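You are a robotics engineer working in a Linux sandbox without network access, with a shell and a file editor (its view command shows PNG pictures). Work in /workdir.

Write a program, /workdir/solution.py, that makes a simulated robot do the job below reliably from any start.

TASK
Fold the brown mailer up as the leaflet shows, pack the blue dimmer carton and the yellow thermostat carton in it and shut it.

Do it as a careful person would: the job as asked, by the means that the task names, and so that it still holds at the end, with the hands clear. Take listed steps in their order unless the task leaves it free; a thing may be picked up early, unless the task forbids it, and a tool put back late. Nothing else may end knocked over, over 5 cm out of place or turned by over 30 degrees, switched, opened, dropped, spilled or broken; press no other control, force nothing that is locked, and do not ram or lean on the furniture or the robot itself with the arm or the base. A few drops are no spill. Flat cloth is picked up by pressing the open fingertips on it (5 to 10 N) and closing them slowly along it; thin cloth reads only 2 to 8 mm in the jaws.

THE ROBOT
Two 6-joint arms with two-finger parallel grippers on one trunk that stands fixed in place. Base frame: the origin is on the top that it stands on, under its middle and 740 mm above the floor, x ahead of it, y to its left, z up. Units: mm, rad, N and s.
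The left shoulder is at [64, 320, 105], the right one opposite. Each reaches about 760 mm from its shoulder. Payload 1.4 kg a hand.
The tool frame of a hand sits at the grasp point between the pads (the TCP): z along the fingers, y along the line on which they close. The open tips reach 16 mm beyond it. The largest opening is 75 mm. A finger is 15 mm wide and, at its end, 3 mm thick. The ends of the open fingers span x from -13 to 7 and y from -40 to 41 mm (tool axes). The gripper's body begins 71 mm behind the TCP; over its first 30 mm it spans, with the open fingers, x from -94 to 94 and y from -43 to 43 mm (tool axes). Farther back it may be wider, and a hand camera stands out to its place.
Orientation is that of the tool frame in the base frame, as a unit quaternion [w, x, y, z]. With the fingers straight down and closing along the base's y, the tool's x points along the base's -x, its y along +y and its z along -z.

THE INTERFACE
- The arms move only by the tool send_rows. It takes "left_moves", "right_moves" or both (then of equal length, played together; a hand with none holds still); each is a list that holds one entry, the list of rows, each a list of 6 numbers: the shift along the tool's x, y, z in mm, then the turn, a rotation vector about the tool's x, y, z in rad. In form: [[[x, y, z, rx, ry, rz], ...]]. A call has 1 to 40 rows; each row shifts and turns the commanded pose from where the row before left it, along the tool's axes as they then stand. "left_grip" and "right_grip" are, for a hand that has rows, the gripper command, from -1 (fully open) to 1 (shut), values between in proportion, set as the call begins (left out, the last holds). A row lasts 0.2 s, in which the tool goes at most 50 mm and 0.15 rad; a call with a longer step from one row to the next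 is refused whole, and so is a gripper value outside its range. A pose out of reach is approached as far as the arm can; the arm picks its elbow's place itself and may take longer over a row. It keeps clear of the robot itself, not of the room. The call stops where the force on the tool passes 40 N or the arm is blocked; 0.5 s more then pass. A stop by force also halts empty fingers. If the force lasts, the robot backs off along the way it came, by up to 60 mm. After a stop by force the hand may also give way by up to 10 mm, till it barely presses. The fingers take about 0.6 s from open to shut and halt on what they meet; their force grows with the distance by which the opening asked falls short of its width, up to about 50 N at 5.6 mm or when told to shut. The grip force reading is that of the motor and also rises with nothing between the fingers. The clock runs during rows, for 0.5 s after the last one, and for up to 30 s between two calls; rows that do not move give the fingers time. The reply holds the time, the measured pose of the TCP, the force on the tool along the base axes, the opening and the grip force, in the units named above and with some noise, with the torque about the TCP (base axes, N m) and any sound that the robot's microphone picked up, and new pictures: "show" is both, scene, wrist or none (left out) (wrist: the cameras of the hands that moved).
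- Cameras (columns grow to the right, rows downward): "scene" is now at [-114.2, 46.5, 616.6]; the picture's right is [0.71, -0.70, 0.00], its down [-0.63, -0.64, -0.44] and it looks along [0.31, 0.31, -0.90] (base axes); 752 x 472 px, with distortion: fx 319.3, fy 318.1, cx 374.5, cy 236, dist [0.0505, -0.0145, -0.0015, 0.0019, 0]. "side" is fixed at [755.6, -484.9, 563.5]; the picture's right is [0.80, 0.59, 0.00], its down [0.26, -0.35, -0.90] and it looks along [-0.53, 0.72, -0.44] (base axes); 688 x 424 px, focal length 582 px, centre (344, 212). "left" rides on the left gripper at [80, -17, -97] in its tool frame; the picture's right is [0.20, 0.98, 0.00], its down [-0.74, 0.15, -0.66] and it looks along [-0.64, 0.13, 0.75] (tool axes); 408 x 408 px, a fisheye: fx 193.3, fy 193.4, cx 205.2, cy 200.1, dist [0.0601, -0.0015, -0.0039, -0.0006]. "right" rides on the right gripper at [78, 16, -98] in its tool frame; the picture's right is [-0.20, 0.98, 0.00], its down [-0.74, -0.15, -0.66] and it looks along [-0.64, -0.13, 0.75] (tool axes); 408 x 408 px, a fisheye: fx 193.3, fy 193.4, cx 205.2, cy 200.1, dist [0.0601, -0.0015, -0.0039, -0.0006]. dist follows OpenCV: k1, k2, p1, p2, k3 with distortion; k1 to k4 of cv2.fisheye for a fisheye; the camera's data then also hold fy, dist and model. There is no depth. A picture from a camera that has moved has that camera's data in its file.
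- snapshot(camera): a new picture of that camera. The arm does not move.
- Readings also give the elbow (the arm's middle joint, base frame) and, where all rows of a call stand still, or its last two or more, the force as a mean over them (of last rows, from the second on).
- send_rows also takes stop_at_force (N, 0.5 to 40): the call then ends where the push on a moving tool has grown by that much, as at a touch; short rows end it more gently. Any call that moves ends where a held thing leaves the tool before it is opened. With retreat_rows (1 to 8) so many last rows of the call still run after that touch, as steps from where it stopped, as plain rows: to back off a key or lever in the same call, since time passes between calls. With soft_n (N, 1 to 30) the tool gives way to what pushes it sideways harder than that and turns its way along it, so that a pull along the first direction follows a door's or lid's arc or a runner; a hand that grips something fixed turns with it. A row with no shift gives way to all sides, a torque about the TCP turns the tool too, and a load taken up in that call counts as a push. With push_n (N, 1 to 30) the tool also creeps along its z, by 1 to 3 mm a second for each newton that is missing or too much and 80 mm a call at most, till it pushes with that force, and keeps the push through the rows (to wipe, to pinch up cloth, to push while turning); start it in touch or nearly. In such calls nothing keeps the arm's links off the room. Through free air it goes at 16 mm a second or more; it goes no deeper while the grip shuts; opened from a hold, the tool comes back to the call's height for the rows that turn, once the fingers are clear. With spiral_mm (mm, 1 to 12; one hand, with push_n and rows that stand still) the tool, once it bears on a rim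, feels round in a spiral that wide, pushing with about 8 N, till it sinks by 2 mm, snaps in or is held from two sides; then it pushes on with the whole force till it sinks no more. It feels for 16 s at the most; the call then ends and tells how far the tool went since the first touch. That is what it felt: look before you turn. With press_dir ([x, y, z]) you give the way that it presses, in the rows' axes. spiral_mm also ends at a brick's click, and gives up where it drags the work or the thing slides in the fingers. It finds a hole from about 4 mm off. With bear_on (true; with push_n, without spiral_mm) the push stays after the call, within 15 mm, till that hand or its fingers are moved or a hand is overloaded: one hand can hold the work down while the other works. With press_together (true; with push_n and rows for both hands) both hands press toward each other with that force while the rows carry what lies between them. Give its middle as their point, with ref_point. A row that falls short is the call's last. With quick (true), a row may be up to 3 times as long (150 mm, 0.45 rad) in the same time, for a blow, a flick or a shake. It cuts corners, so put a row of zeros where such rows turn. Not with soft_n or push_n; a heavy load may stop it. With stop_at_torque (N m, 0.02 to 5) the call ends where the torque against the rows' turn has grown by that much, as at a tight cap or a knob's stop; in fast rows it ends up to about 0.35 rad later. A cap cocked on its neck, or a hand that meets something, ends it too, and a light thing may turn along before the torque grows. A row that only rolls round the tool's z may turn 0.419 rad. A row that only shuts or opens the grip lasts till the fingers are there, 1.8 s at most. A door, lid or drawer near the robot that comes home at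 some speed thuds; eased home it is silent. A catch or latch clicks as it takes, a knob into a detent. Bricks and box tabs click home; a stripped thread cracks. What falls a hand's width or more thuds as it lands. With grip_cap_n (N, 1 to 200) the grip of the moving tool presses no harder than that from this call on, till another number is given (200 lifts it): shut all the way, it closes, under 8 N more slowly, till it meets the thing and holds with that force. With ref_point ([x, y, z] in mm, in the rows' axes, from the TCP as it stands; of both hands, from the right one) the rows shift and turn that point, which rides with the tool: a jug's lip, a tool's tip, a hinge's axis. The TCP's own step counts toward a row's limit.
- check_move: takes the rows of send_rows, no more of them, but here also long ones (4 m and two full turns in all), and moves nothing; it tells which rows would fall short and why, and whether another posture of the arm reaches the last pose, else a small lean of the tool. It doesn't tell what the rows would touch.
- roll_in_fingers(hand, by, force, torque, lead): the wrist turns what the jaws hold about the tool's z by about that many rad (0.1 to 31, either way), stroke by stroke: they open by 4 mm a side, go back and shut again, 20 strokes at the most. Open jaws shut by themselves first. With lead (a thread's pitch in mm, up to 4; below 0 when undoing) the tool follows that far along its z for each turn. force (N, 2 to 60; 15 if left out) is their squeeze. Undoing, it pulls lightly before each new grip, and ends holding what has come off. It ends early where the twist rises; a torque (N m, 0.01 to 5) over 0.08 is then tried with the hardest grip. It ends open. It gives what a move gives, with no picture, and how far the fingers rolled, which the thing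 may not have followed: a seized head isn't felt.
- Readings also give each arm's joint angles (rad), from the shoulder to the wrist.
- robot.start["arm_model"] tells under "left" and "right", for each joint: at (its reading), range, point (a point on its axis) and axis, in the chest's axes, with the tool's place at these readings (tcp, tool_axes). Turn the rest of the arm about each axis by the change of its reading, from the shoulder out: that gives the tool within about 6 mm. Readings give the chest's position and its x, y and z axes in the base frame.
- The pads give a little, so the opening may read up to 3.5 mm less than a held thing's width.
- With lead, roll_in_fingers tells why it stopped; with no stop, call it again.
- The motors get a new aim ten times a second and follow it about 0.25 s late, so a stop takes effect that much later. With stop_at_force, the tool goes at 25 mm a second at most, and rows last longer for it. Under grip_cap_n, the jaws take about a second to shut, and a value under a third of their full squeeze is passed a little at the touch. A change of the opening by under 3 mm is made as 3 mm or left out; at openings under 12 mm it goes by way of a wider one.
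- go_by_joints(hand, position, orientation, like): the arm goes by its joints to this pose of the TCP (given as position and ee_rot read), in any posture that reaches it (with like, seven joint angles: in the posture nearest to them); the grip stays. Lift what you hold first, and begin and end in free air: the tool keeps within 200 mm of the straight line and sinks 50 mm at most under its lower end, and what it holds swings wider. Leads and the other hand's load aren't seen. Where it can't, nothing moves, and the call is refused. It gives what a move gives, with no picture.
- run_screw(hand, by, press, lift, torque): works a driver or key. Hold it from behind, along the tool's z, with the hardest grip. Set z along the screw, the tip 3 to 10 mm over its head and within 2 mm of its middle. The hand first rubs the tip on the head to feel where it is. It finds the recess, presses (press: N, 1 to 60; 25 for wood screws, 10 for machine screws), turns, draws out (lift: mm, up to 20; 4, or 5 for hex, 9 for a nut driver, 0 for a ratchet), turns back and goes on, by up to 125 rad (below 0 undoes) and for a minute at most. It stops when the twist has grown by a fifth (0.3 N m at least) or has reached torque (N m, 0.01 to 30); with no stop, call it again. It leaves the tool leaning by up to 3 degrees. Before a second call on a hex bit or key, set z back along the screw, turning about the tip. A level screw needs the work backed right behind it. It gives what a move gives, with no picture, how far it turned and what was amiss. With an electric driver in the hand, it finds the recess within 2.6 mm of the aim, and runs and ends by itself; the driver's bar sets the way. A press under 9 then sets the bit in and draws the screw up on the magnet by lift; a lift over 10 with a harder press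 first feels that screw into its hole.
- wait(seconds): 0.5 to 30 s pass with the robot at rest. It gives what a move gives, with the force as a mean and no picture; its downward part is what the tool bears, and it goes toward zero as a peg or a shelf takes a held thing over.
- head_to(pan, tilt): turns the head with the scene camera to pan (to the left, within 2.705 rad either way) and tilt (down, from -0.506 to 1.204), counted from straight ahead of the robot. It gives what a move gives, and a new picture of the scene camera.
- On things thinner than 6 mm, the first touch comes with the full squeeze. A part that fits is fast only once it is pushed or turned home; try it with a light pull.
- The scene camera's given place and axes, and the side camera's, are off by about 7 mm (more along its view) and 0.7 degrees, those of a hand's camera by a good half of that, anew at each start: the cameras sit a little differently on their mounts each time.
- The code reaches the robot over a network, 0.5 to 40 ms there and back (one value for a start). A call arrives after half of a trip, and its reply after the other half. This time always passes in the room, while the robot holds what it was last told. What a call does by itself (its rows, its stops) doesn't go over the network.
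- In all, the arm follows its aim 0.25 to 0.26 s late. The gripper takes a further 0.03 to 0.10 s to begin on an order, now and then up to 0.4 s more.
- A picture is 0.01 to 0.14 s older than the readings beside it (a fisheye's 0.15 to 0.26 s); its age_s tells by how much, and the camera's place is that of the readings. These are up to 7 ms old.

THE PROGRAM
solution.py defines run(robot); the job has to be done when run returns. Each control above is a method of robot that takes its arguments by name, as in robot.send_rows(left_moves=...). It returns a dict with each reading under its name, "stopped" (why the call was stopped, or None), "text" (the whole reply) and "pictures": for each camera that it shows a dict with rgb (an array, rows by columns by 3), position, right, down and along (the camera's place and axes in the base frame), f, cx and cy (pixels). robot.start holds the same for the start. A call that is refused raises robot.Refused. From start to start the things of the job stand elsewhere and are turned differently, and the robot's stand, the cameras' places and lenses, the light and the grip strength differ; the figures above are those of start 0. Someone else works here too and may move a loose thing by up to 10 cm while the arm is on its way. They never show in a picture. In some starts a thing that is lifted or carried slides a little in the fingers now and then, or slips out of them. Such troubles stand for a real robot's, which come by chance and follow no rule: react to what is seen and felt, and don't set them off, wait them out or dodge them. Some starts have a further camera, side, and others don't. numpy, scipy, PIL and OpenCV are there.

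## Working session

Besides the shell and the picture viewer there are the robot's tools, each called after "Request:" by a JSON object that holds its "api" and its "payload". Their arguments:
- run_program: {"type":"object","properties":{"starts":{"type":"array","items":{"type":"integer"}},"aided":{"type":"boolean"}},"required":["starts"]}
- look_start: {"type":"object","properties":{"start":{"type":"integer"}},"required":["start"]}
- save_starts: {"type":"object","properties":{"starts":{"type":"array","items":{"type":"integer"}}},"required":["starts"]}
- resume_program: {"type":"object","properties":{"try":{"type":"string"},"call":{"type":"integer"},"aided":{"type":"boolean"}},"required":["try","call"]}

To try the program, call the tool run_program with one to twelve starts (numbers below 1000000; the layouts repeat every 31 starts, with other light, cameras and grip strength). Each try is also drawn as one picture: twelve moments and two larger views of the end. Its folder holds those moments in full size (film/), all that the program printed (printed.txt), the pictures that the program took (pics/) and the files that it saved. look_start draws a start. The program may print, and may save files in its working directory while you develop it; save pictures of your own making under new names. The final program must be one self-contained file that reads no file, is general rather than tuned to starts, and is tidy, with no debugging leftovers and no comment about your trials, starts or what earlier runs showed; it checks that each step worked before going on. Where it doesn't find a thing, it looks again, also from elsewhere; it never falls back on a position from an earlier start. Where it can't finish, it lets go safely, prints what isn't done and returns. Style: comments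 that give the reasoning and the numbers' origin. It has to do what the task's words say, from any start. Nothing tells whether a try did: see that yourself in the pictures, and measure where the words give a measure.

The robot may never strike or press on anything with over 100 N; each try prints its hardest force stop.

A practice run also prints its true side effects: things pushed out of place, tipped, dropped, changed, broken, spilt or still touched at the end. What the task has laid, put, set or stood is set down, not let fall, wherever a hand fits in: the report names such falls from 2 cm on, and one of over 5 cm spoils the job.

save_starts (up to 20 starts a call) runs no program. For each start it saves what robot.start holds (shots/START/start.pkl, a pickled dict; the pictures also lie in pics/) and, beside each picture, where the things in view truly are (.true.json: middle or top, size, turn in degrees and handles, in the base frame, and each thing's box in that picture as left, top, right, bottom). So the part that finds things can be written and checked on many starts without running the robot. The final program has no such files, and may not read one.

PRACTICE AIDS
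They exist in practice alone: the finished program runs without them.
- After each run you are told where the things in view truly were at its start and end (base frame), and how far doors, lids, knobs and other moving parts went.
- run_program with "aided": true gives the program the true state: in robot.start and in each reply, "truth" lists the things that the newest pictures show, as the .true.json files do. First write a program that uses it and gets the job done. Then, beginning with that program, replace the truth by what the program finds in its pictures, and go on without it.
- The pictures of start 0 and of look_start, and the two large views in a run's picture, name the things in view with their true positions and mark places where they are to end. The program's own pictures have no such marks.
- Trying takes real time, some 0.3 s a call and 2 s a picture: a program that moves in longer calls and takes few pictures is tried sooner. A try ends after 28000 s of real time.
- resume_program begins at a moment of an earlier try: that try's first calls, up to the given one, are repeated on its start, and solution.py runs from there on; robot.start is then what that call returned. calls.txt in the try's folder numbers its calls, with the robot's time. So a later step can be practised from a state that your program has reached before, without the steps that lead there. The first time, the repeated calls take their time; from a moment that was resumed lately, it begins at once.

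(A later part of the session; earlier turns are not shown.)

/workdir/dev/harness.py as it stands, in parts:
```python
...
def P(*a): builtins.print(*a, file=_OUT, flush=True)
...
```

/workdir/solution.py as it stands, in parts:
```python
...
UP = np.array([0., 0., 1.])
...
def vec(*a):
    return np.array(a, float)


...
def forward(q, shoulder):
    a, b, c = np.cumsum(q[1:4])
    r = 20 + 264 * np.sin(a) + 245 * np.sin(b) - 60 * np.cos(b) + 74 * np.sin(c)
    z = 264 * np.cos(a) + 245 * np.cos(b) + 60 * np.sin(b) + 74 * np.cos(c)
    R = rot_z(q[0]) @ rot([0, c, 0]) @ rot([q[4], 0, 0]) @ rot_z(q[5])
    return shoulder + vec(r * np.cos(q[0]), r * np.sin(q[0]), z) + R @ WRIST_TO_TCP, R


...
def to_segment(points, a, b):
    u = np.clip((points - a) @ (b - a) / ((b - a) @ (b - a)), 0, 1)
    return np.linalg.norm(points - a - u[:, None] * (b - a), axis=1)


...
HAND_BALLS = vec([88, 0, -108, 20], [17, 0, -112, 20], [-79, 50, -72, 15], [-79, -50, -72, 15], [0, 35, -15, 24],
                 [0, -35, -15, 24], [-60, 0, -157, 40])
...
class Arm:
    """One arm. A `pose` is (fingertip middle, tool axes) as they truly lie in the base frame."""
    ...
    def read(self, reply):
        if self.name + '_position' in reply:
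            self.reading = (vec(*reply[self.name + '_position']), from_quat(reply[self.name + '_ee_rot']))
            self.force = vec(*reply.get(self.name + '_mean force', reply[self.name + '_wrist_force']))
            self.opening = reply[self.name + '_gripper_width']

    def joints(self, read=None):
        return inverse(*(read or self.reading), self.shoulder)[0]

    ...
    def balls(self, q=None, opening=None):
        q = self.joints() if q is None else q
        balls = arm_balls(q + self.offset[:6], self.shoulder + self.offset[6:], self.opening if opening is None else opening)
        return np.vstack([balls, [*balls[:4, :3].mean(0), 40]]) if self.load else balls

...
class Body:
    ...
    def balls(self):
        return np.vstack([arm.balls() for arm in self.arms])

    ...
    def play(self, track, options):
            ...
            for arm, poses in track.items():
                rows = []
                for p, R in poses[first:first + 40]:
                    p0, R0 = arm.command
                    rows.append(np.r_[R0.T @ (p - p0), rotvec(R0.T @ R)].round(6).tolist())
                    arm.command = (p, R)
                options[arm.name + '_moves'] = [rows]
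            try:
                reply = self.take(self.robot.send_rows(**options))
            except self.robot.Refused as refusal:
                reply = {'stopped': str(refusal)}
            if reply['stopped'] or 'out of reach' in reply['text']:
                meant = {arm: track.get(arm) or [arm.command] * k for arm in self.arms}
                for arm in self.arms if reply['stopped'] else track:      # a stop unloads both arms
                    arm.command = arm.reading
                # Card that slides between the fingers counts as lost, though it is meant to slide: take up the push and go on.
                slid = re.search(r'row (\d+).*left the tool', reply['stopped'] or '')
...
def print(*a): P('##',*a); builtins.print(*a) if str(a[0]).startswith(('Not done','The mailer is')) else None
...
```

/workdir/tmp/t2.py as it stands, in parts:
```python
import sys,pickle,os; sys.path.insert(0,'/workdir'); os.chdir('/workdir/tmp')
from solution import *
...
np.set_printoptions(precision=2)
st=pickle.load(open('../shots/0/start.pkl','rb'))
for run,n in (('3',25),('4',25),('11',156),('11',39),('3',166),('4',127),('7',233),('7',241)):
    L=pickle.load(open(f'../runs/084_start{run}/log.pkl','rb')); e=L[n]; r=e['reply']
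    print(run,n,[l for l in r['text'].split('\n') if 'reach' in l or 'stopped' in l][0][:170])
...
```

```bash
cd /workdir; echo 3; python3 tmp/lg.py 084_start3 109 119; echo 4; python3 tmp/lg.py 084_start4 118 128;  python3 tmp/lg.py 084_start4 151 160; echo 8; python3 tmp/lg.py 084_start8 95 105; cat src/b4_room.py | sed -n 1,75p
```

```text
3
109 t268  | l -55,-158,39 e1,-4,2 F0,0,1 w0 | r 68,4,14 e2,-4,2 F2,-1,2 w0 | M=306,-61,-178 lbe=-38 fw=30 bw=92 tf=-1 rbe=-38  
110 t271  | r 74,3,2 e-26,-26,34 F1,2,20 w0 |   
111 t273  | l -54,-111,12 e2,-2,-1 F0,-1,0 w0 |   
112 t274  | l -55,-97,32 e3,-8,-14 F1,-1,-2 w0 | fw=44  
113 t276  | l -55,-87,43 e3,-16,-21 F0,-4,-4 w0 | fw=56 row=1  
114 t277  | l -55,-76,49 e1,-17,-16 F2,-4,-2 w0 | M=306,-63,-179 fw=70  
115 t278  | l -56,-70,49 e-5,-17,-10 F0,-5,0 w0 | M=307,-70,177 fw=78  
116 t280  | l -48,-57,40 e-3,-16,-6 F2,-5,0 w0 | M=307,-71,176 fw=94  
117 t281  | l -45,-53,27 e-2,-17,-5 F2,-5,2 w0 | M=307,-74,174 fw=104 row=0  
118 t289  | l -38,-62,-0 e-26,-2,46 F1,-11,17 w0 | M=306,-80,171 fw=72  
119 t293  | l -19,-177,76 e1,0,-2 F1,0,-1 w0 | M=306,-80,170 fw=53  
4
118 t289  | l -52,-155,35 e3,-1,-1 F1,0,0 w0 | r 64,8,16 e-2,-1,4 F0,0,0 w0 | M=298,-28,174 lbe=-37 fw=29 bw=92 llw=-1 rbe=-37 tf=-1  
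119 t291  | r 70,9,3 e-21,-20,40 F0,3,23 w0 |   
120 t293  | l -55,-112,12 e0,-2,-1 F-1,-1,1 w0 |   
121 t295  | l -53,-96,33 e3,-7,-12 F0,-2,-2 w0 | fw=44  
122 t297  | l -53,-86,42 e3,-14,-19 F0,-3,-4 w0 | fw=56  
123 t298  | l -53,-80,46 e0,-16,-18 F1,-3,-3 w0 | M=299,-32,172 fw=66  
124 t299  | l -54,-65,49 e-4,-14,-12 F3,-4,-1 w0 | M=299,-35,170 fw=84  
125 t300  | l -52,-49,48 e-5,-11,-2 F-1,-3,2 w0 | fw=104  
126 t302  | l -50,-41,35 e-6,-12,4 F-1,-4,3 w0 | fw=120  
127 t302  | l -50,-41,35 e-30,-2,73 F-1,-4,4 w0 |   
128 t304  | l -50,-41,35 e0,0,0 F0,-4,3 w0 |   
151 t377  | l -52,-146,35 e5,5,-2 F0,0,0 w0 | r 71,9,1 e-42,-20,36 F1,1,22 w0 | M=303,-35,-164 lbe=-37 fw=55 bw=88 llw=-1 row=1 rbe=-37 tf=-1  
152 t378  | l -46,-103,9 e11,4,-4 F4,-4,1 w0 |   
153 t380  | l -53,-82,39 e8,4,-8 F0,-1,-2 w0 | fw=60  
154 t382  | l -55,-76,49 e10,2,-12 F-1,-1,-1 w0 | fw=71  
155 t383  | l -55,-68,50 e10,3,-8 F0,-4,3 w0 | fw=80  
156 t384  | l -55,-57,44 e10,0,-8 F2,-5,-1 w0 | fw=93  
157 t385  | l -54,-43,36 e10,-2,-7 F1,-5,1 w0 | fw=114  
158 t386  | l -54,-31,29 e9,-3,-3 F1,-6,3 w0 | lfe=-1 fw=135 rfe=-1 row=0  
159 t388  | l -55,-34,33 e-24,29,70 F-5,2,2 w0 | r 71,5,4 e-40,-23,39 F0,1,4 w0 | M=306,-45,-169 lfe=0 fw=131 bw=87  stopped in row 6 (right hand): the force on the to
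160 t390  | l -55,-34,33 e0,0,-0 F-3,0,3 w0 | r 68,5,5 e-3,0,1 F-1,1,1 w0 |   
8
95 t231  | l -53,-158,38 e0,-1,1 F0,0,1 w0 | r 69,4,13 e0,0,1 F0,-2,2 w0 | M=282,-27,-169 lbe=-36 rbe=-36 fw=29 bw=91 tf=-1  
96 t234  | r 75,4,-1 e-32,-21,33 F-1,2,23 w0 |   
97 t236  | l -50,-114,13 e3,-1,0 F1,-3,2 w0 |   
98 t237  | l -52,-99,33 e4,-7,-13 F1,0,-4 w0 | fw=44  
99 t239  | l -51,-89,43 e6,-13,-21 F0,-3,-4 w0 | row=1 fw=56  
100 t240  | l -50,-83,48 e4,-15,-19 F2,-5,-3 w0 | M=284,-30,-171 fw=66  
101 t241  | l -50,-69,51 e-1,-14,-11 F1,-4,-0 w0 | M=285,-33,-173 fw=83  
102 t242  | l -44,-52,43 e1,-10,-5 F1,-4,1 w0 | fw=104  
103 t244  | l -44,-43,31 e2,-8,-0 F2,-5,3 w0 | fw=124  
104 t252  | l -45,-32,14 e-24,26,52 F0,-8,18 w0 | M=285,-34,-173 lfe=-70 row=0 rfe=-70 fw=159  
105 t256  | l -39,-164,76 e1,0,-3 F0,1,-1 w0 | lfe=-35 rfe=-35 fw=90  


# ------------------------------------------------------------------ the table and what else stands on it

MAST = np.c_[np.linspace((25, 0, 0), (-181, 0, 612), 24), np.full(24, 32)]                 # as balls
FEET = np.array([(60, y + dy, 0, 55) for y in (-300, 300) for dy in (-70, 0, 70)], float)   # the arms' base plates
WORK = vec(300, 0, 0)                    # where both hands can work on the box


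def patches(mask, least):
    """The connected parts of a mask that have at least so many cells."""
    _, labels, stats, _ = cv2.connectedComponentsWithStats(np.uint8(mask))
    return [labels == k for k in np.argsort(-stats[1:, 4]) + 1 if stats[k, 4] >= least]


def columns(points, heights):
    return np.array([(x, y, z) for x, y, _ in points for z in heights]).reshape(-1, 3)


class Room:
    """The table's outline, the low things on it (the board) and the tall ones (the leaflet), from the head's pictures."""

    def __init__(self, views, blanks):
        plans = [Plan(view, vec([-500, -950, 0], [-500, 950, 0], [850, -950, 0], [850, 950, 0]), 0, 7) for view in views]
        plan, green = plans[0], np.any([p.green & p.seen for p in plans], 0)
        green = np.any(patches(green, 150), 0)
        if not green.any():
            raise Trouble('the table cannot be seen')
        self.outline = cv2.boxPoints(cv2.minAreaRect(np.float32(plan.points[green][:, :2])))

        open_to = [p.seen & ~p.behind(np.vstack([view.balls, MAST, FEET])) for p, view in zip(plans, views)]
        things = np.any(open_to, 0) & ~green & ~plan.grown(np.any([plan.draw(blank.pose, {}) for blank in blanks], 0), 7)
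        things &= ~plan.grown(~plan.covered(self.area()), 14)
        coloured = np.any([free & ((p.warmth > .3) | p.blue) for p, free in zip(plans, open_to)], 0)
        low = plan.filled(~plan.filled(~(things & coloured), 7), 14)
        tall = np.any([things & False] + patches(~plan.filled(~(things & ~low), 21), 300), 0)
        self.patches = [plan.points[patch] for patch in patches(low, 20)]
        points = [columns(patch[::2], (5,)) for patch in self.patches]
        # There is no depth, so the leaflet is taken to fill all that it hides. Its stand is 260 mm high and leans back by 30 degrees.
        for rim in cv2.findContours(np.uint8(tall), cv2.RETR_EXTERNAL, cv2.CHAIN_APPROX_NONE)[0]:
            foot = plan.place(rim[::3, 0])
            points += [foot + z * (UP + .5 * unit(foot.mean(0))) for z in range(0, 271, 30)]
        # A wall may stand past any edge of the table, but for one that the robot works at or that its mast leans out over.
        for a, b in zip(self.outline, np.roll(self.outline, 1, 0)):
            a, b = vec(*a, 0), vec(*b, 0)
            if (to_segment(np.array([WORK, -100 * unit(WORK)]), a, b) > (220, 80)).all():
                out = unit((a + b)[:2] / 2 - self.outline.mean(0))
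                points.append(columns(np.linspace(a, b, int(np.linalg.norm(b - a) / 40)) + vec(*out, 0) * 15, range(0, 481, 40)))
        points = np.vstack(points)
        self.points = points[np.hypot(points[:, 0] - 150, abs(points[:, 1]) - 200) < 700]

    def cloud(self):
        return self.points

    def area(self):
        return np.pad(self.outline, ((0, 0), (0, 1)))

    def support(self, points):
        """How far (mm) the least of the points lies within the table's edge."""
        return min(cv2.pointPolygonTest(self.outline, (float(x), float(y)), True) for x, y, _ in points)

    def on_board(self, point):
        return any(cv2.pointPolygonTest(cv2.convexHull(np.float32(patch[:, :2])), tuple(map(float, point[:2])), True) > 0
                   for patch in self.patches)


def find_blank(views):
    """The flat blank, from the picture that shows it best."""
    found = []
    for view in views:
        blank = Mailer((200, 0, 0))
        Sighting(view, blank.cloud(), 420, 6).shift(blank, range(0, 360, 4))
        sighting = Sighting(view, blank.cloud(), 50, 2)
        sighting.refine(blank, {}, (4, 3, 2, 1.5))
        doubt, shown = sighting.doubt(blank)
```

```bash
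cd /workdir; cat > tmp/t3.py <<'E'
import sys,pickle,os,glob; sys.path.insert(0,'/workdir'); os.chdir('/workdir/tmp')
from solution import *
import builtins; print=builtins.print
st=pickle.load(open('../shots/0/start.pkl','rb')); A={n:Arm(n,st) for n in('left','right')}
def parts(q,shoulder):
    p,R=forward(q,shoulder); balls,out=HAND_BALLS[:,:3]@R.T+p,vec(np.cos(q[0]),np.sin(q[0]),0); pivot=shoulder+20*out; elbow=pivot+264*(np.sin(q[1])*out+np.cos(q[1])*UP)
    rods=((shoulder-105*UP,pivot,54),(pivot,elbow,45),(vec(25,0,0),vec(-181,0,612),50))
    G=np.array([to_segment(balls,a,b)-HAND_BALLS[:,3]-r for a,b,r in rods]); i,j=np.unravel_index(G.argmin(),G.shape); return round(G.min()),int(i),int(j)
for d in sorted(glob.glob('../runs/084_*')):
    L=pickle.load(open(d+'/log.pkl','rb')); best={}; own={}
    for e in L[1:]:
        if not e['cmd'] or e['name']!='send_rows': continue
        for n,a in A.items(): a.read(e['reply']); a.command=e['cmd'][n][0]
        B=[a.balls(a.joints(a.command)) for a in A.values()]; D=cdist(B[0][:,:3],B[1][:,:3])-B[0][:,3:]-B[1][:,3]; i,j=np.unravel_index(D.argmin(),D.shape)
        bad='meet' in e['reply']['text']; tag=e['tag'][:14]
        if D.min()<30 or bad: best[tag,bad]=min(best.get((tag,bad),(99,)),(round(D.min()),int(i),int(j),e['n']))
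        for n,a in A.items():
            g=parts(a.joints(a.command),a.shoulder)
            if g[0]<20: own[tag,bad]=min(own.get((tag,bad),(99,)),(*g,e['n']))
            if bad and 'body' in e['reply']['text']: print('   reached',n,parts(a.joints(),a.shoulder))
    print(d[-7:],' '.join(f"{k[0]}{'!!' if k[1] else ''}{v}" for k,v in best.items()).replace(', ',','),'| own',' '.join(f"{k[0]}{'!!' if k[1] else ''}{v}" for k,v in own.items()).replace(', ',','))
E
python3 tmp/t3.py
```

```text
_start0 raise the fron(9,23,32,112) crease the lef(11,13,32,211) crease the rig(15,32,14,237) roll the left (-1,32,32,280) roll the right(29,32,32,366) | own fold the left (6,0,0,128) fold the right(6,0,0,166) crease the lef(18,0,0,205) crease the rig(16,0,0,231) roll the left (6,0,0,295)
   reached left (109, 2, 0)
   reached right (12, 0, 0)
start11 (2,32,32,40) raise the fron(12,23,32,135) fold the right!!(99,) crease the rig(29,32,14,249) crease the lef(27,13,32,275) roll the right(16,32,32,351) | own fold the right(5,0,1,159) fold the left (6,0,0,204) crease the rig(16,0,0,243) roll the right(10,0,0,299)
start15  | own 
_start2  | own raise the back(18,2,5,209)
start22  | own (9,0,1,69) raise the back(18,0,0,196)
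start25 (-2,32,32,31) raise the fron(5,32,23,111) crease the lef(13,15,32,211) crease the rig(14,32,14,237) roll the left (-1,32,32,279) roll the right(20,32,32,341) | own fold the left (17,0,0,128) fold the right(6,0,0,166) crease the lef(15,0,0,205) roll the left (7,0,0,261)
   reached left (56, 1, 0)
   reached right (21, 0, 4)
_start3 !!(99,) (15,32,32,37) raise the fron(15,23,32,117) | own (18,0,4,28)
   reached left (56, 1, 0)
   reached right (18, 0, 4)
_start4 !!(99,) raise the fron(-8,23,32,126) raise the fron!!(19,23,32,127) | own !!(19,0,4,25) (12,0,4,28) raise the back(14,0,0,107) raise the fron(13,2,0,119) raise the fron!!(13,2,0,127) fold the right(14,0,0,234)
_start5 raise the fron(10,23,32,112) crease the lef(19,13,32,278) crease the rig(23,32,14,304) roll the left (5,32,32,346) | own fold the left (5,0,0,204) fold the right(7,0,0,233)
_start6 (25,16,10,33) raise the fron(14,23,32,104) crease the rig(23,32,14,232) crease the lef(30,15,32,258) roll the right(15,32,32,300) | own fold the right(13,0,0,158) fold the left (12,0,0,187)
_start7 raise the fron(-4,23,32,232) raise the fron!!(23,23,32,233) | own 
   reached left (8, 0, 0)
   reached right (101, 2, 0)
   reached left (11, 0, 0)
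   reached right (103, 2, 0)
_start8 raise the fron(17,23,32,103) fold the left !!(99,) roll the left (24,32,32,291) roll the right(19,32,32,322) | own fold the left (5,0,1,142) fold the right(9,0,0,178)
```

```bash
cd /workdir; python3 - <<'E'
import pickle,numpy as np
s=pickle.load(open('runs/084_start3/state160.pkl','rb')); print(s['room']['outline'].round()); P=s['room']['points']; print(P[(P[:,2]==280)&(abs(P[:,0]+50)<120)].round())
import json; print(pickle.load(open('shots/3/start.pkl','rb'))['arm_model']['left'])
E
ls runs/084_start3/film; grep -n "^166\|^169" runs/084_start3/calls.txt | cut -c1-200
```

```text
[[ -395.   497.]
 [ -392. -1351.]
 [  408. -1350.]
 [  405.   498.]]
[[-142.  512.  280.]
 [-100.  512.  280.]
 [ -58.  512.  280.]
 [ -16.  513.  280.]
 [  26.  513.  280.]
 [  68.  513.  280.]]
{'at': [0.00611, 0.44506, 0.0, 1.32837, 1.39836, 1.56765, 0.00768], 'range': [[-2.58309, 3.01942], [-1.53589, 2.05949], [0.0, 0.0], [0.03491, 3.05433], [-1.53589, 1.53589], [0.03491, 3.10669], [-2.05949, 2.05949]], 'point': [[60.0, 300.0, -40.9], [80.0, 299.9, 0.0], [80.0, 299.9, 0.0], [193.7, 299.2, 238.3], [445.7, 297.6, 247.8], [483.0, 297.4, 172.6], [442.4, 297.6, 138.5]], 'axis': [[0.0, 0.0, -1.0], [0.006, 1.0, 0.0], [0.0, 0.0, 0.0], [0.006, 1.0, 0.0], [0.006, 1.0, 0.0], [0.9995, -0.006, -0.0301], [0.0301, 0.003, 0.9995]], 'slides': [False, False, False, False, False, False, False], 'tcp': [394.5, 297.1, 8.9], 'tool_axes': [[-0.9995, -0.0017, 0.0301], [-0.0018, 1.0, -0.003], [-0.0301, -0.003, -0.9995]]}
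00_0s.png
01_33s.png
02_55s.png
03_104s.png
04_145s.png
05_190s.png
06_281s.png
07_350s.png
08_403s.png
09_458s.png
10_511s.png
11_572s.png
166:166 441.6 s send_rows
169:169 445.4 s send_rows
```

View /workdir/runs/084_start3/film.png

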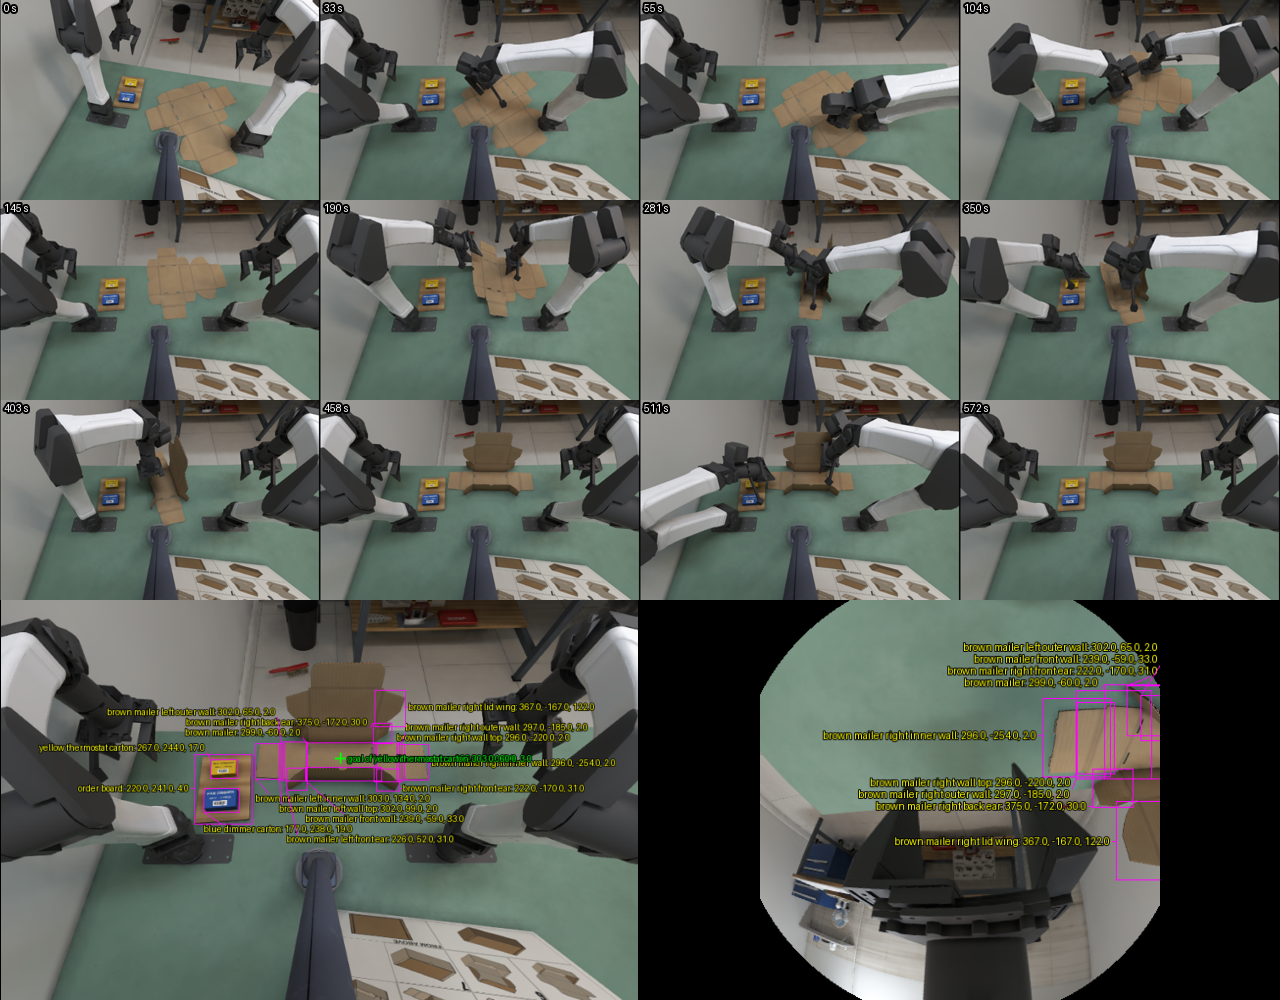

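```bash
cd /workdir; cut -c1-200 runs/084_start15/out.txt | head -20; ls runs/084_start15/pics | head -12 | tr '\n' ' '; cat src/d_cal.py | sed -n 1,80p; sed -n 75,82p src/b4_room.py
```

```text
wall 00:24:03
   6 t13 seen [ 173. -175.] 59 d0.065 s0.94 e[-5.   1.8] -0.0
   21 t41 seen [ 173. -175.] 59 d0.065 s0.94 e[-4.8  2.2] 0.1
22 t42 seen [ 173. -175.] 59 d0.059 s0.99 e[-4.8  1.7] 0.2 l-9 t-18 w+7 t-94(0) i-91(0)
25 t52 seen [ 173. -175.] 59 d0.058 s0.99 e[-5.2  1.5] 0.1 l-12(-0) t-24 w+9 be--7(0) o--9(-0) t-100(0) i-90(0)
28 t67 seen [ 173. -175.] 59 d0.057 s1.00 e[-5.1  1.7] 0.1 l-10 t-34 w+10 be--7(0) o--9(-0) t-111(0) i-84(0)
   31 t84 seen [ 173. -175.] 59 d0.053 s0.99 e[-5.   1.7] 0.1
   46 t110 seen [ 173. -175.] 59 d0.053 s0.99 e[-5.1  1.7] 0.1
47 t112 seen [ 172. -175.] 59 d0.057 s0.99 e[-5.6  1.8] 0.1 t-41 w+9 be--9(0) o--15(-0) t-120(0) i-75(0)
50 t122 seen [ 172. -175.] 59 d0.058 s1.00 e[-5.7  1.8] 0.1 t-46 w+11 be--9(0) o--17(-0) t-125(0) i-71(0)
53 t136 seen [ 172. -176.] 59 d0.057 s1.00 e[-5.8  1.5] 0.1 t-53 w+11 fe--7(-0) be--10(0) o--18(-0) t-123(0) i-72(0) w--11(0)
   56 t150 seen [ 172. -175.] 59 d0.052 s0.99 e[-5.5  1.6] 0.1
   71 t178 seen [ 173. -175.] 59 d0.051 s0.99 e[-5.3  1.6] 0.1
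72 t179 seen [ 172. -176.] 59 d0.058 s1.00 e[-5.6  1.4] 0.1 t-48 w+9 fe--7(-0) be--9(0) o--18(-0) t-122(0) i-74(0) w--7(0)
75 t189 seen [ 172. -175.] 59 d0.057 s0.99 e[-6.   1.6] 0.2 t-52 w+14 fe--7(-0) be--10(0) o--21(-0) t-122(0) i-74(0) w--12(0)
78 t204 seen [ 172. -176.] 59 d0.057 s1.00 e[-5.9  1.1] 0.2 t-55 be+6 w+15 fe--7(-0) be--11(0) o--20(-0) t-123(0) i-73(0) w--14(0)
## the hands' cameras cannot make out the blank
## Not done: find the mailer
calls 80 t 217.6 cpu 86 00:31:19
000_left.json 000_left.png 000_right.json 000_right.png 000_scene.json 000_scene.png 000_side.json 000_side.png 001_scene.json 001_scene.png 002_scene.json 002_scene.png 
# ------------------------------------------------------------------ calibration on the flat blank

AHEAD = vec(0, .46, 1.28, 1.40, 0, 0)     # joint angles: the hand points down, 340 mm ahead


# Ahead, aside and high (mm); tilt, its direction, and roll (degrees). They differ in all three wrist joints.
SURVEY_POSES = ((50, 0, 100, 10, 0, 0), (20, 70, 70, 30, -50, 40), (80, -50, 80, 25, 70, 70),
                (60, 60, 100, 15, 60, -10), (0, -40, 60, 35, -20, 20), (70, 0, 70, 15, -70, 70))


def survey_pose(arm, blank, number):
    """A pose from which a hand's camera sees the blank; it is made less extreme till the arm can take it."""
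    dx, dy, z, tilt, toward, roll = SURVEY_POSES[number % len(SURVEY_POSES)]
    x, y, _ = placed(blank.pose, PIVOT)
    point = vec(np.clip(x, 200, 260) + dx, arm.side * np.clip(arm.side * y + dy, -260, 80), z)
    azimuth = np.arctan2(*(point - arm.shoulder)[1::-1]) / RAD
    for ease in np.linspace(0, .85, 6):
        pose = point, tool(tilt + 30 * ease, azimuth + arm.side * toward * (1 - ease), 180 + arm.side * roll * (1 - ease))
        if arm.solve(pose)[1] > .1:
            break
    return pose


class Survey:
    """Finds the arms' joint offsets and the head camera's true place from pictures of the flat
    blank: it is a large, flat target of known shape that every camera can see."""

    def __init__(self, body):
        self.body, self.poses, self.looks = body, [], []

    def count(self, arm):
        return sum(look[0] is arm for look in self.looks)

    def enter(self, pose, head_view, shots):
        """Take in the pictures of the blank at one place; `shots` has each arm's views with their joint angles.
        Gives the blank's pose as it then turns out."""
        self.poses.append(pose)
        self.add(head_view)
        for arm, views in shots.items():
            if arm.mount is arm.given_mount and views:
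                arm.mount = fit_mount([view for view, _ in views], *arm.mount)
            for view, q in views:
                view.R, view.t = arm.camera_at(q, arm.offset)
                if self.count(arm) < 2:
                    aim_camera(view, self.poses[-1])
                self.add(view, arm, q)
        return self.poses[-1].copy()

    def add(self, view, arm=None, q=None):
        pose = self.poses[-1]
        info = fit_camera(view, pose)
        if info is not None:
            # Edges are found to some 0.7 px; the joints' play lets a hand's camera wander by 1.2 mm more.
            spread = np.linalg.inv(info + np.eye(6) * 1e-4) * .5 + np.eye(6) * (1.5 if arm else .1)
            back = rot_z(-pose[2])
            self.looks.append((arm, q, view.given, len(self.poses) - 1, back @ view.R, back @ (view.t - placed(pose, [0, 0, 0])),
                               np.linalg.cholesky(np.linalg.inv(spread)).T))
            self.solve()

    def solve(self):
        arms = self.body.arms

        def misfit(x):
            offsets, head, poses = x[:18].reshape(2, 9), x[18:24], x[24:].reshape(-1, 3)
            out = [head / [6, 6, 10, 2.5, 2.5, 2.5], ((poses - self.poses) / [50, 50, .2]).ravel()]
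            for arm, offset in zip(arms, offsets):
                # The hand lies 2 to 6 degrees off its reading, yet straight ahead only some millimetres.
                drift = arm.true_tcp(AHEAD, offset)[0] - forward(AHEAD, arm.shoulder)[0]
                out += [offset[:6] / RAD / [.6, .6, .6, 3.5, 3.5, 3.5], drift / 5]
            for arm, q, given, k, R, t, weight in self.looks:
                A, a = arm.camera_at(q, offsets[arms.index(arm)]) if arm else remounted(given, head)
                miss = weight @ np.r_[a - placed(poses[k], t), rotvec(A @ (rot_z(poses[k, 2]) @ R).T) * 200]
                out.append(miss / (1 + miss @ miss / 25) ** .25)      # a wrong match counts for less
            return np.concatenate(out)

        x = np.r_[arms[0].offset, arms[1].offset, self.body.head_shift, np.ravel(self.poses)]
        x = least_squares(misfit, x, x_scale='jac', max_nfev=15).x
        arms[0].offset, arms[1].offset, self.body.head_shift = x[:9], x[9:18], x[18:24]
        self.poses = list(x[24:].reshape(-1, 3))
        doubt, shown = sighting.doubt(blank)
        found.append((shown - 5 * doubt, blank))
    score, blank = max(found, key=lambda pair: pair[0])
    return blank if score > .4 else None


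class Carton:
    """A carton: its size as it lies (across, along, high), its pose with Y along it, and the height that it lies at."""
```

View /workdir/runs/084_start15/film.png

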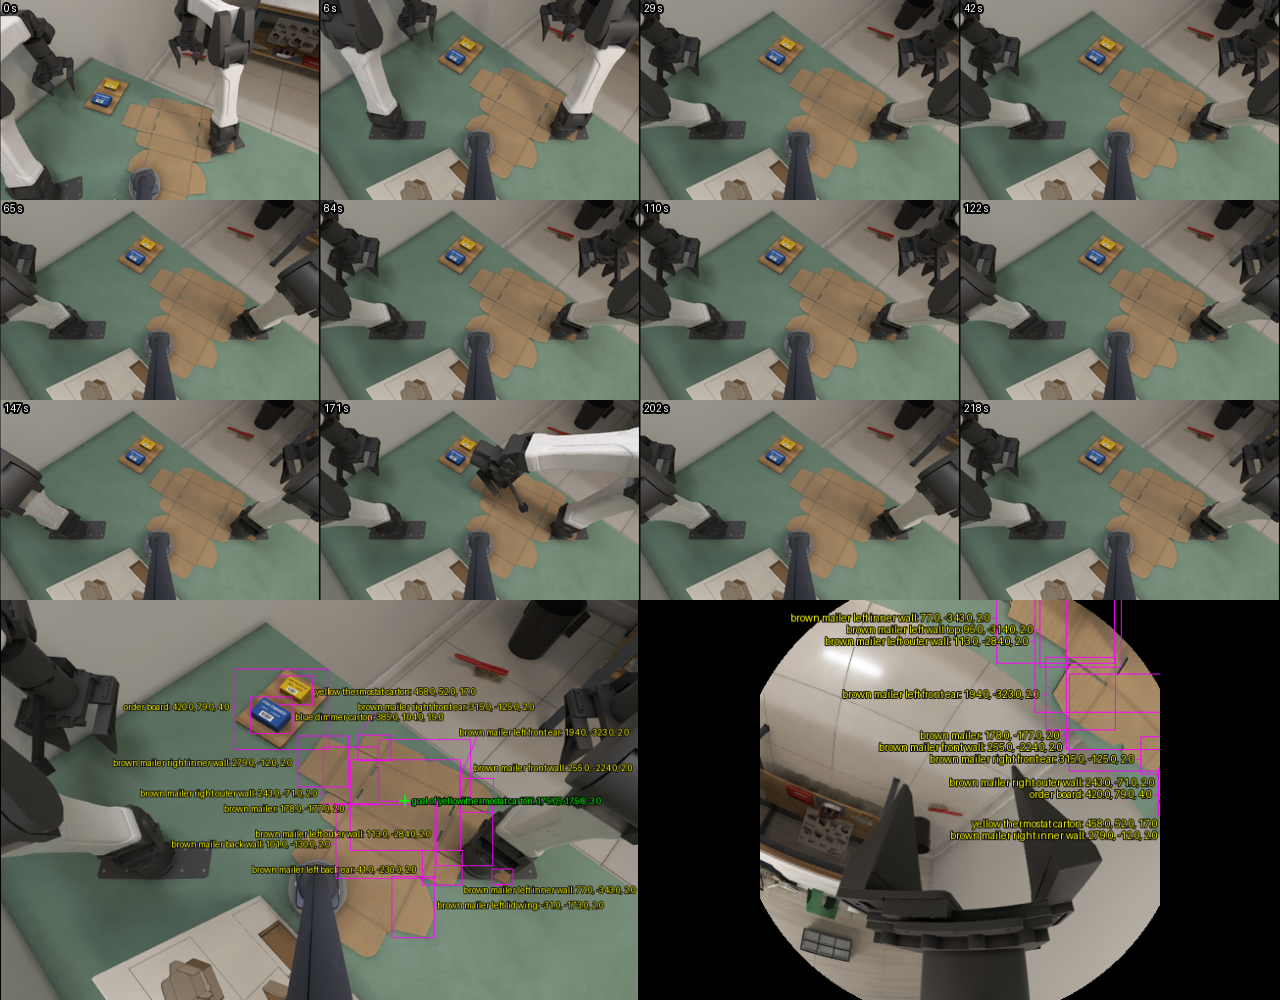

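```bash
cd /workdir; cut -c1-170 runs/084_start5/out.txt | grep -v "^   [0-9]* t[0-9]* seen\|^survey\|plan.*here [0-9.]* cpu" | sed -n 4,16p; python3 tmp/lg.py 084_start5 130 140; echo; python3 tmp/lg.py 084_start6 124 146
```

```text
100 t237 seen [281. -19.] -167 d0.000 s1.00 e[1.9 0.3] 0.2 f30 b91 be+-34 be--24
== 100 t237 raise the front wall #1
118 t294 seen [283. -25.] -171 d0.000 s1.00 e[1.4 0.1] -0.5 f86 b90 fe+-11 be+-34 fe--13 be--26(-34) i-6
   plan fold the left ears in: here inf -> [295.   0. -90.] 0.30 cpu23
127 t324 seen [294.  -1.] -91 d0.000 s1.00 e[ 2.1 -0.2] -0.2 f83 b89 fe+-13 be+-35 fe--13 be--35
== 127 t324 fold the left ears in #1
156 t388 seen [310. -14.] -104 d0.000 s1.00 e[1.2 0.4] -0.0 f84 b86 fe+-11 be+-36 be--35
   plan fold the left ears in: here 0.47 -> [295.   0. -90.] 0.30 cpu40
165 t414 seen [296.  -2.] -91 d0.000 s1.00 e[2.2 0.4] -0.6 f82 b85 fe+-13 be+-35 be--35
== 165 t414 fold the left ears in #2
194 t477 seen [314. -27.] -106 d0.000 s1.00 e[1.7 1.1] -0.6 f78 b85 fe+-12 be+-34 fe-17 be--35
   plan fold the left ears in: here 0.51 -> [295.   0. -90.] 0.30 cpu55
203 t502 seen [295.  -4.] -91 d0.000 s1.00 e[1.1 0.5] 0.1 f75 b83 fe+-12 be+-36 fe-17 be--35
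130 t339 head | l -175,-38,64 e0,-1,-1 F0,-1,1 w0 | r 37,-9,89 e2,-1,0 F1,-1,-1 w0 | M=292,-1,-91 rfe=-13 fw=85 lfe=-13 rbe=-34 bw=86 lbe=-34 tf=-1  
131 t341  | r 24,-8,15 e-1,0,3 F0,1,2 w0 |   
132 t345  | r 33,-12,-1 e-50,37,43 F1,-1,16 w0 |   
133 t347  | l -129,-95,32 e-1,-1,-3 F-5,1,-1 w0 |   
134 t349  | l -137,-59,39 e-3,-5,-6 F-1,-3,-1 w0 | lfe=9  
135 t350  | l -128,-48,39 e-2,-7,-6 F0,-2,0 w0 | fw=96 lfe=18  
136 t351  | l -120,-51,27 e-1,-19,-11 F0,-6,-0 w0 | M=293,-2,-92 lfe=19  
137 t353  | l -114,-53,31 e-7,-10,-9 F-7,1,0 w0 | r 31,-13,-0 e-53,37,44 F2,1,18 w0 | M=305,-10,-100 fw=101 row=1 lfe=20 low=-2 bw=85 lwt=2  
138 t354  | l -91,-57,37 e-8,-8,-6 F-6,-6,2 w0 | r 31,-14,1 e-52,37,45 F3,1,18 w0 | M=308,-13,-102 fw=111 row=2 lfe=18 low=-5 lwt=4  
139 t355  | l -71,-67,38 e-8,-11,-1 F-11,0,6 w0 | M=309,-14,-103 lfe=16  
140 t356  | l -66,-68,37 e-16,-6,2 F-14,-5,10 w0 | M=309,-15,-103 lfe=17  

124 t325  | l -27,-11,4 e54,41,49 F-1,-2,18 w0 | r 176,-36,63 e1,2,-2 F0,1,0 w0 | M=309,4,-90 fw=87 rfe=-25 lfe=-25 low=1 bw=86 rbe=-36 lbe=-36 tf=-1  
125 t327  | r 120,-101,30 e0,1,-5 F3,0,-0 w0 |   
126 t329  | r 135,-58,39 e1,-3,-7 F0,-1,-0 w0 | fw=88 rfe=12  
127 t330  | r 129,-47,39 e1,-4,-7 F0,-3,-1 w0 | fw=92 rfe=24  
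128 t332  | r 121,-46,27 e1,-14,-12 F1,-4,-1 w0 | fw=94 rfe=30  
129 t333  | l -26,-12,4 e55,40,49 F-2,0,18 w0 | r 109,-53,30 e3,-17,-11 F2,-6,0 w0 | M=317,8,-85 rfe=36 low=0 bw=85  
130 t334  | l -26,-12,4 e55,41,49 F-3,1,17 w0 | r 97,-60,31 e11,-20,-13 F6,-6,1 w0 | M=323,13,-81 fw=93 rfe=44 bw=84  
131 t336  | l -25,-13,4 e54,41,49 F-4,2,19 w0 | r 87,-66,29 e22,-19,-16 F13,-5,2 w0 | M=327,19,-78 rfe=47  
132 t337  | l -23,-14,3 e45,43,48 F-6,1,22 w0 | r 86,-66,27 e35,-8,-21 F17,-2,5 w0 | M=328,30,-78 rfe=48  
133 t339 wait |   
134 t342  | r 194,-49,58 e-1,0,-2 F-5,-7,-2 w0 | fw=89 rfe=21  
135 t344  | r 155,62,32 e0,1,-3 F5,9,-2 w0 |   
136 t346  | r 161,6,31 e-2,2,-4 F1,2,-1 w0 |   
137 t347  | r 159,-2,37 e-1,2,-3 F1,3,-0 w0 |   
138 t348  | r 147,-11,37 e-1,2,-2 F0,1,-0 w0 |   
139 t349  | r 132,-15,37 e0,3,-2 F1,1,-1 w0 |   
140 t350  | r 112,-11,41 e0,2,-1 F0,1,-1 w0 |   
141 t351  | r 95,-2,40 e-1,0,-4 F1,0,-1 w0 |   
142 t352  | r 88,8,40 e0,0,-2 F0,-2,0 w0 |   
143 t355 wait |   
144 t358  | r 194,-48,58 e-1,1,-2 F-2,-1,-0 w0 | fw=87 rfe=16  
145 t360  | l -14,-23,84 e3,-1,-5 F0,-1,-1 w0 | M=326,27,-78  
146 t364  |   
```

```bash
cd /workdir; for s in 8 6 0 25 5 11; do for n in $(grep "== .*crease the.*#1" runs/084_start$s/out.txt | cut -d' ' -f2); do echo -n "$s: "; python3 tmp/lg.py 084_start$s $((n+8)) $((n+10)) | tail -2 | cut -d'|' -f2- | sed 's/| . -\?[23][0-9],-\?[0-9]*,-\?[0-9] e[^|]*//' | tr '\n' ' ' | cut -c1-230; echo; done; done
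```

```text
8:  l -213,-11,43 e-46,-6,-5 F-11,1,4 w0 | M=298,-11,-90 liw=26 lwt=15    l -253,-9,26 e-3,0,-0 F0,0,1 w0 | liw=8 lwt=0   

8:  r 205,-12,45 e44,-6,-4 F10,-1,4 w0 | riw=31 rwt=13    r 240,-12,26 e-2,0,0 F-1,0,2 w0 | riw=11 rwt=1   

6:  r 208,-11,45 e44,-5,-4 F10,1,5 w0 | M=302,5,-87 rwt=14 riw=30 rbe=84    r 245,-11,27 e-2,1,1 F-1,0,2 w0 | rwt=0 riw=10   

6:  l -204,-6,48 e-40,-5,-2 F-10,1,6 w0 | M=302,5,-87 lwt=12 liw=35    l -245,-7,29 e2,0,3 F0,0,1 w0 | lwt=-1 liw=12   

0:  l -206,-8,46 e-41,-5,-5 F-10,-1,4 w0 | liw=32 lwt=14    l -247,-9,28 e0,2,2 F1,1,1 w0 | liw=12 lwt=1   

0:  r 201,-9,51 e37,-5,-0 F7,2,7 w0 | M=283,-2,-90 riw=41 rwt=12    r 244,-9,28 e-2,4,2 F0,-1,1 w0 | riw=16 rwt=1   

25:  l -206,-5,47 e-40,-7,-4 F-8,1,4 w0 | liw=32 lwt=15    l -248,-6,28 e-1,0,2 F3,4,1 w0 | liw=11 lwt=0   

25:  r 200,-8,51 e37,-6,0 F7,2,7 w0 | rwt=12 riw=40    r 243,-8,29 e-1,1,3 F-1,0,1 w0 | rwt=0 riw=15   

5:  l -202,-9,49 e-37,-5,-1 F-7,0,5 w0 | lwt=13 liw=38    l -246,-10,28 e0,0,2 F1,0,1 w0 | lwt=1 liw=15   

5:  r 205,-11,48 e42,-7,-2 F10,0,5 w0 | rwt=13 riw=35    r 246,-11,28 e1,1,2 F0,0,2 w0 | rwt=-1 riw=12   

11:  r 210,-12,44 e46,-10,-6 F9,0,4 w0 | M=281,0,-92 rwt=14 riw=28    r 252,-13,25 e6,-3,-1 F-1,1,1 w0 | rwt=-1 riw=8   

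11:  l -206,-9,46 e-42,-5,-3 F-10,-2,5 w0 | M=281,-1,-92 lwt=13 liw=33    l -243,-8,26 e3,2,-0 F0,0,0 w0 | lwt=0 liw=12   
```

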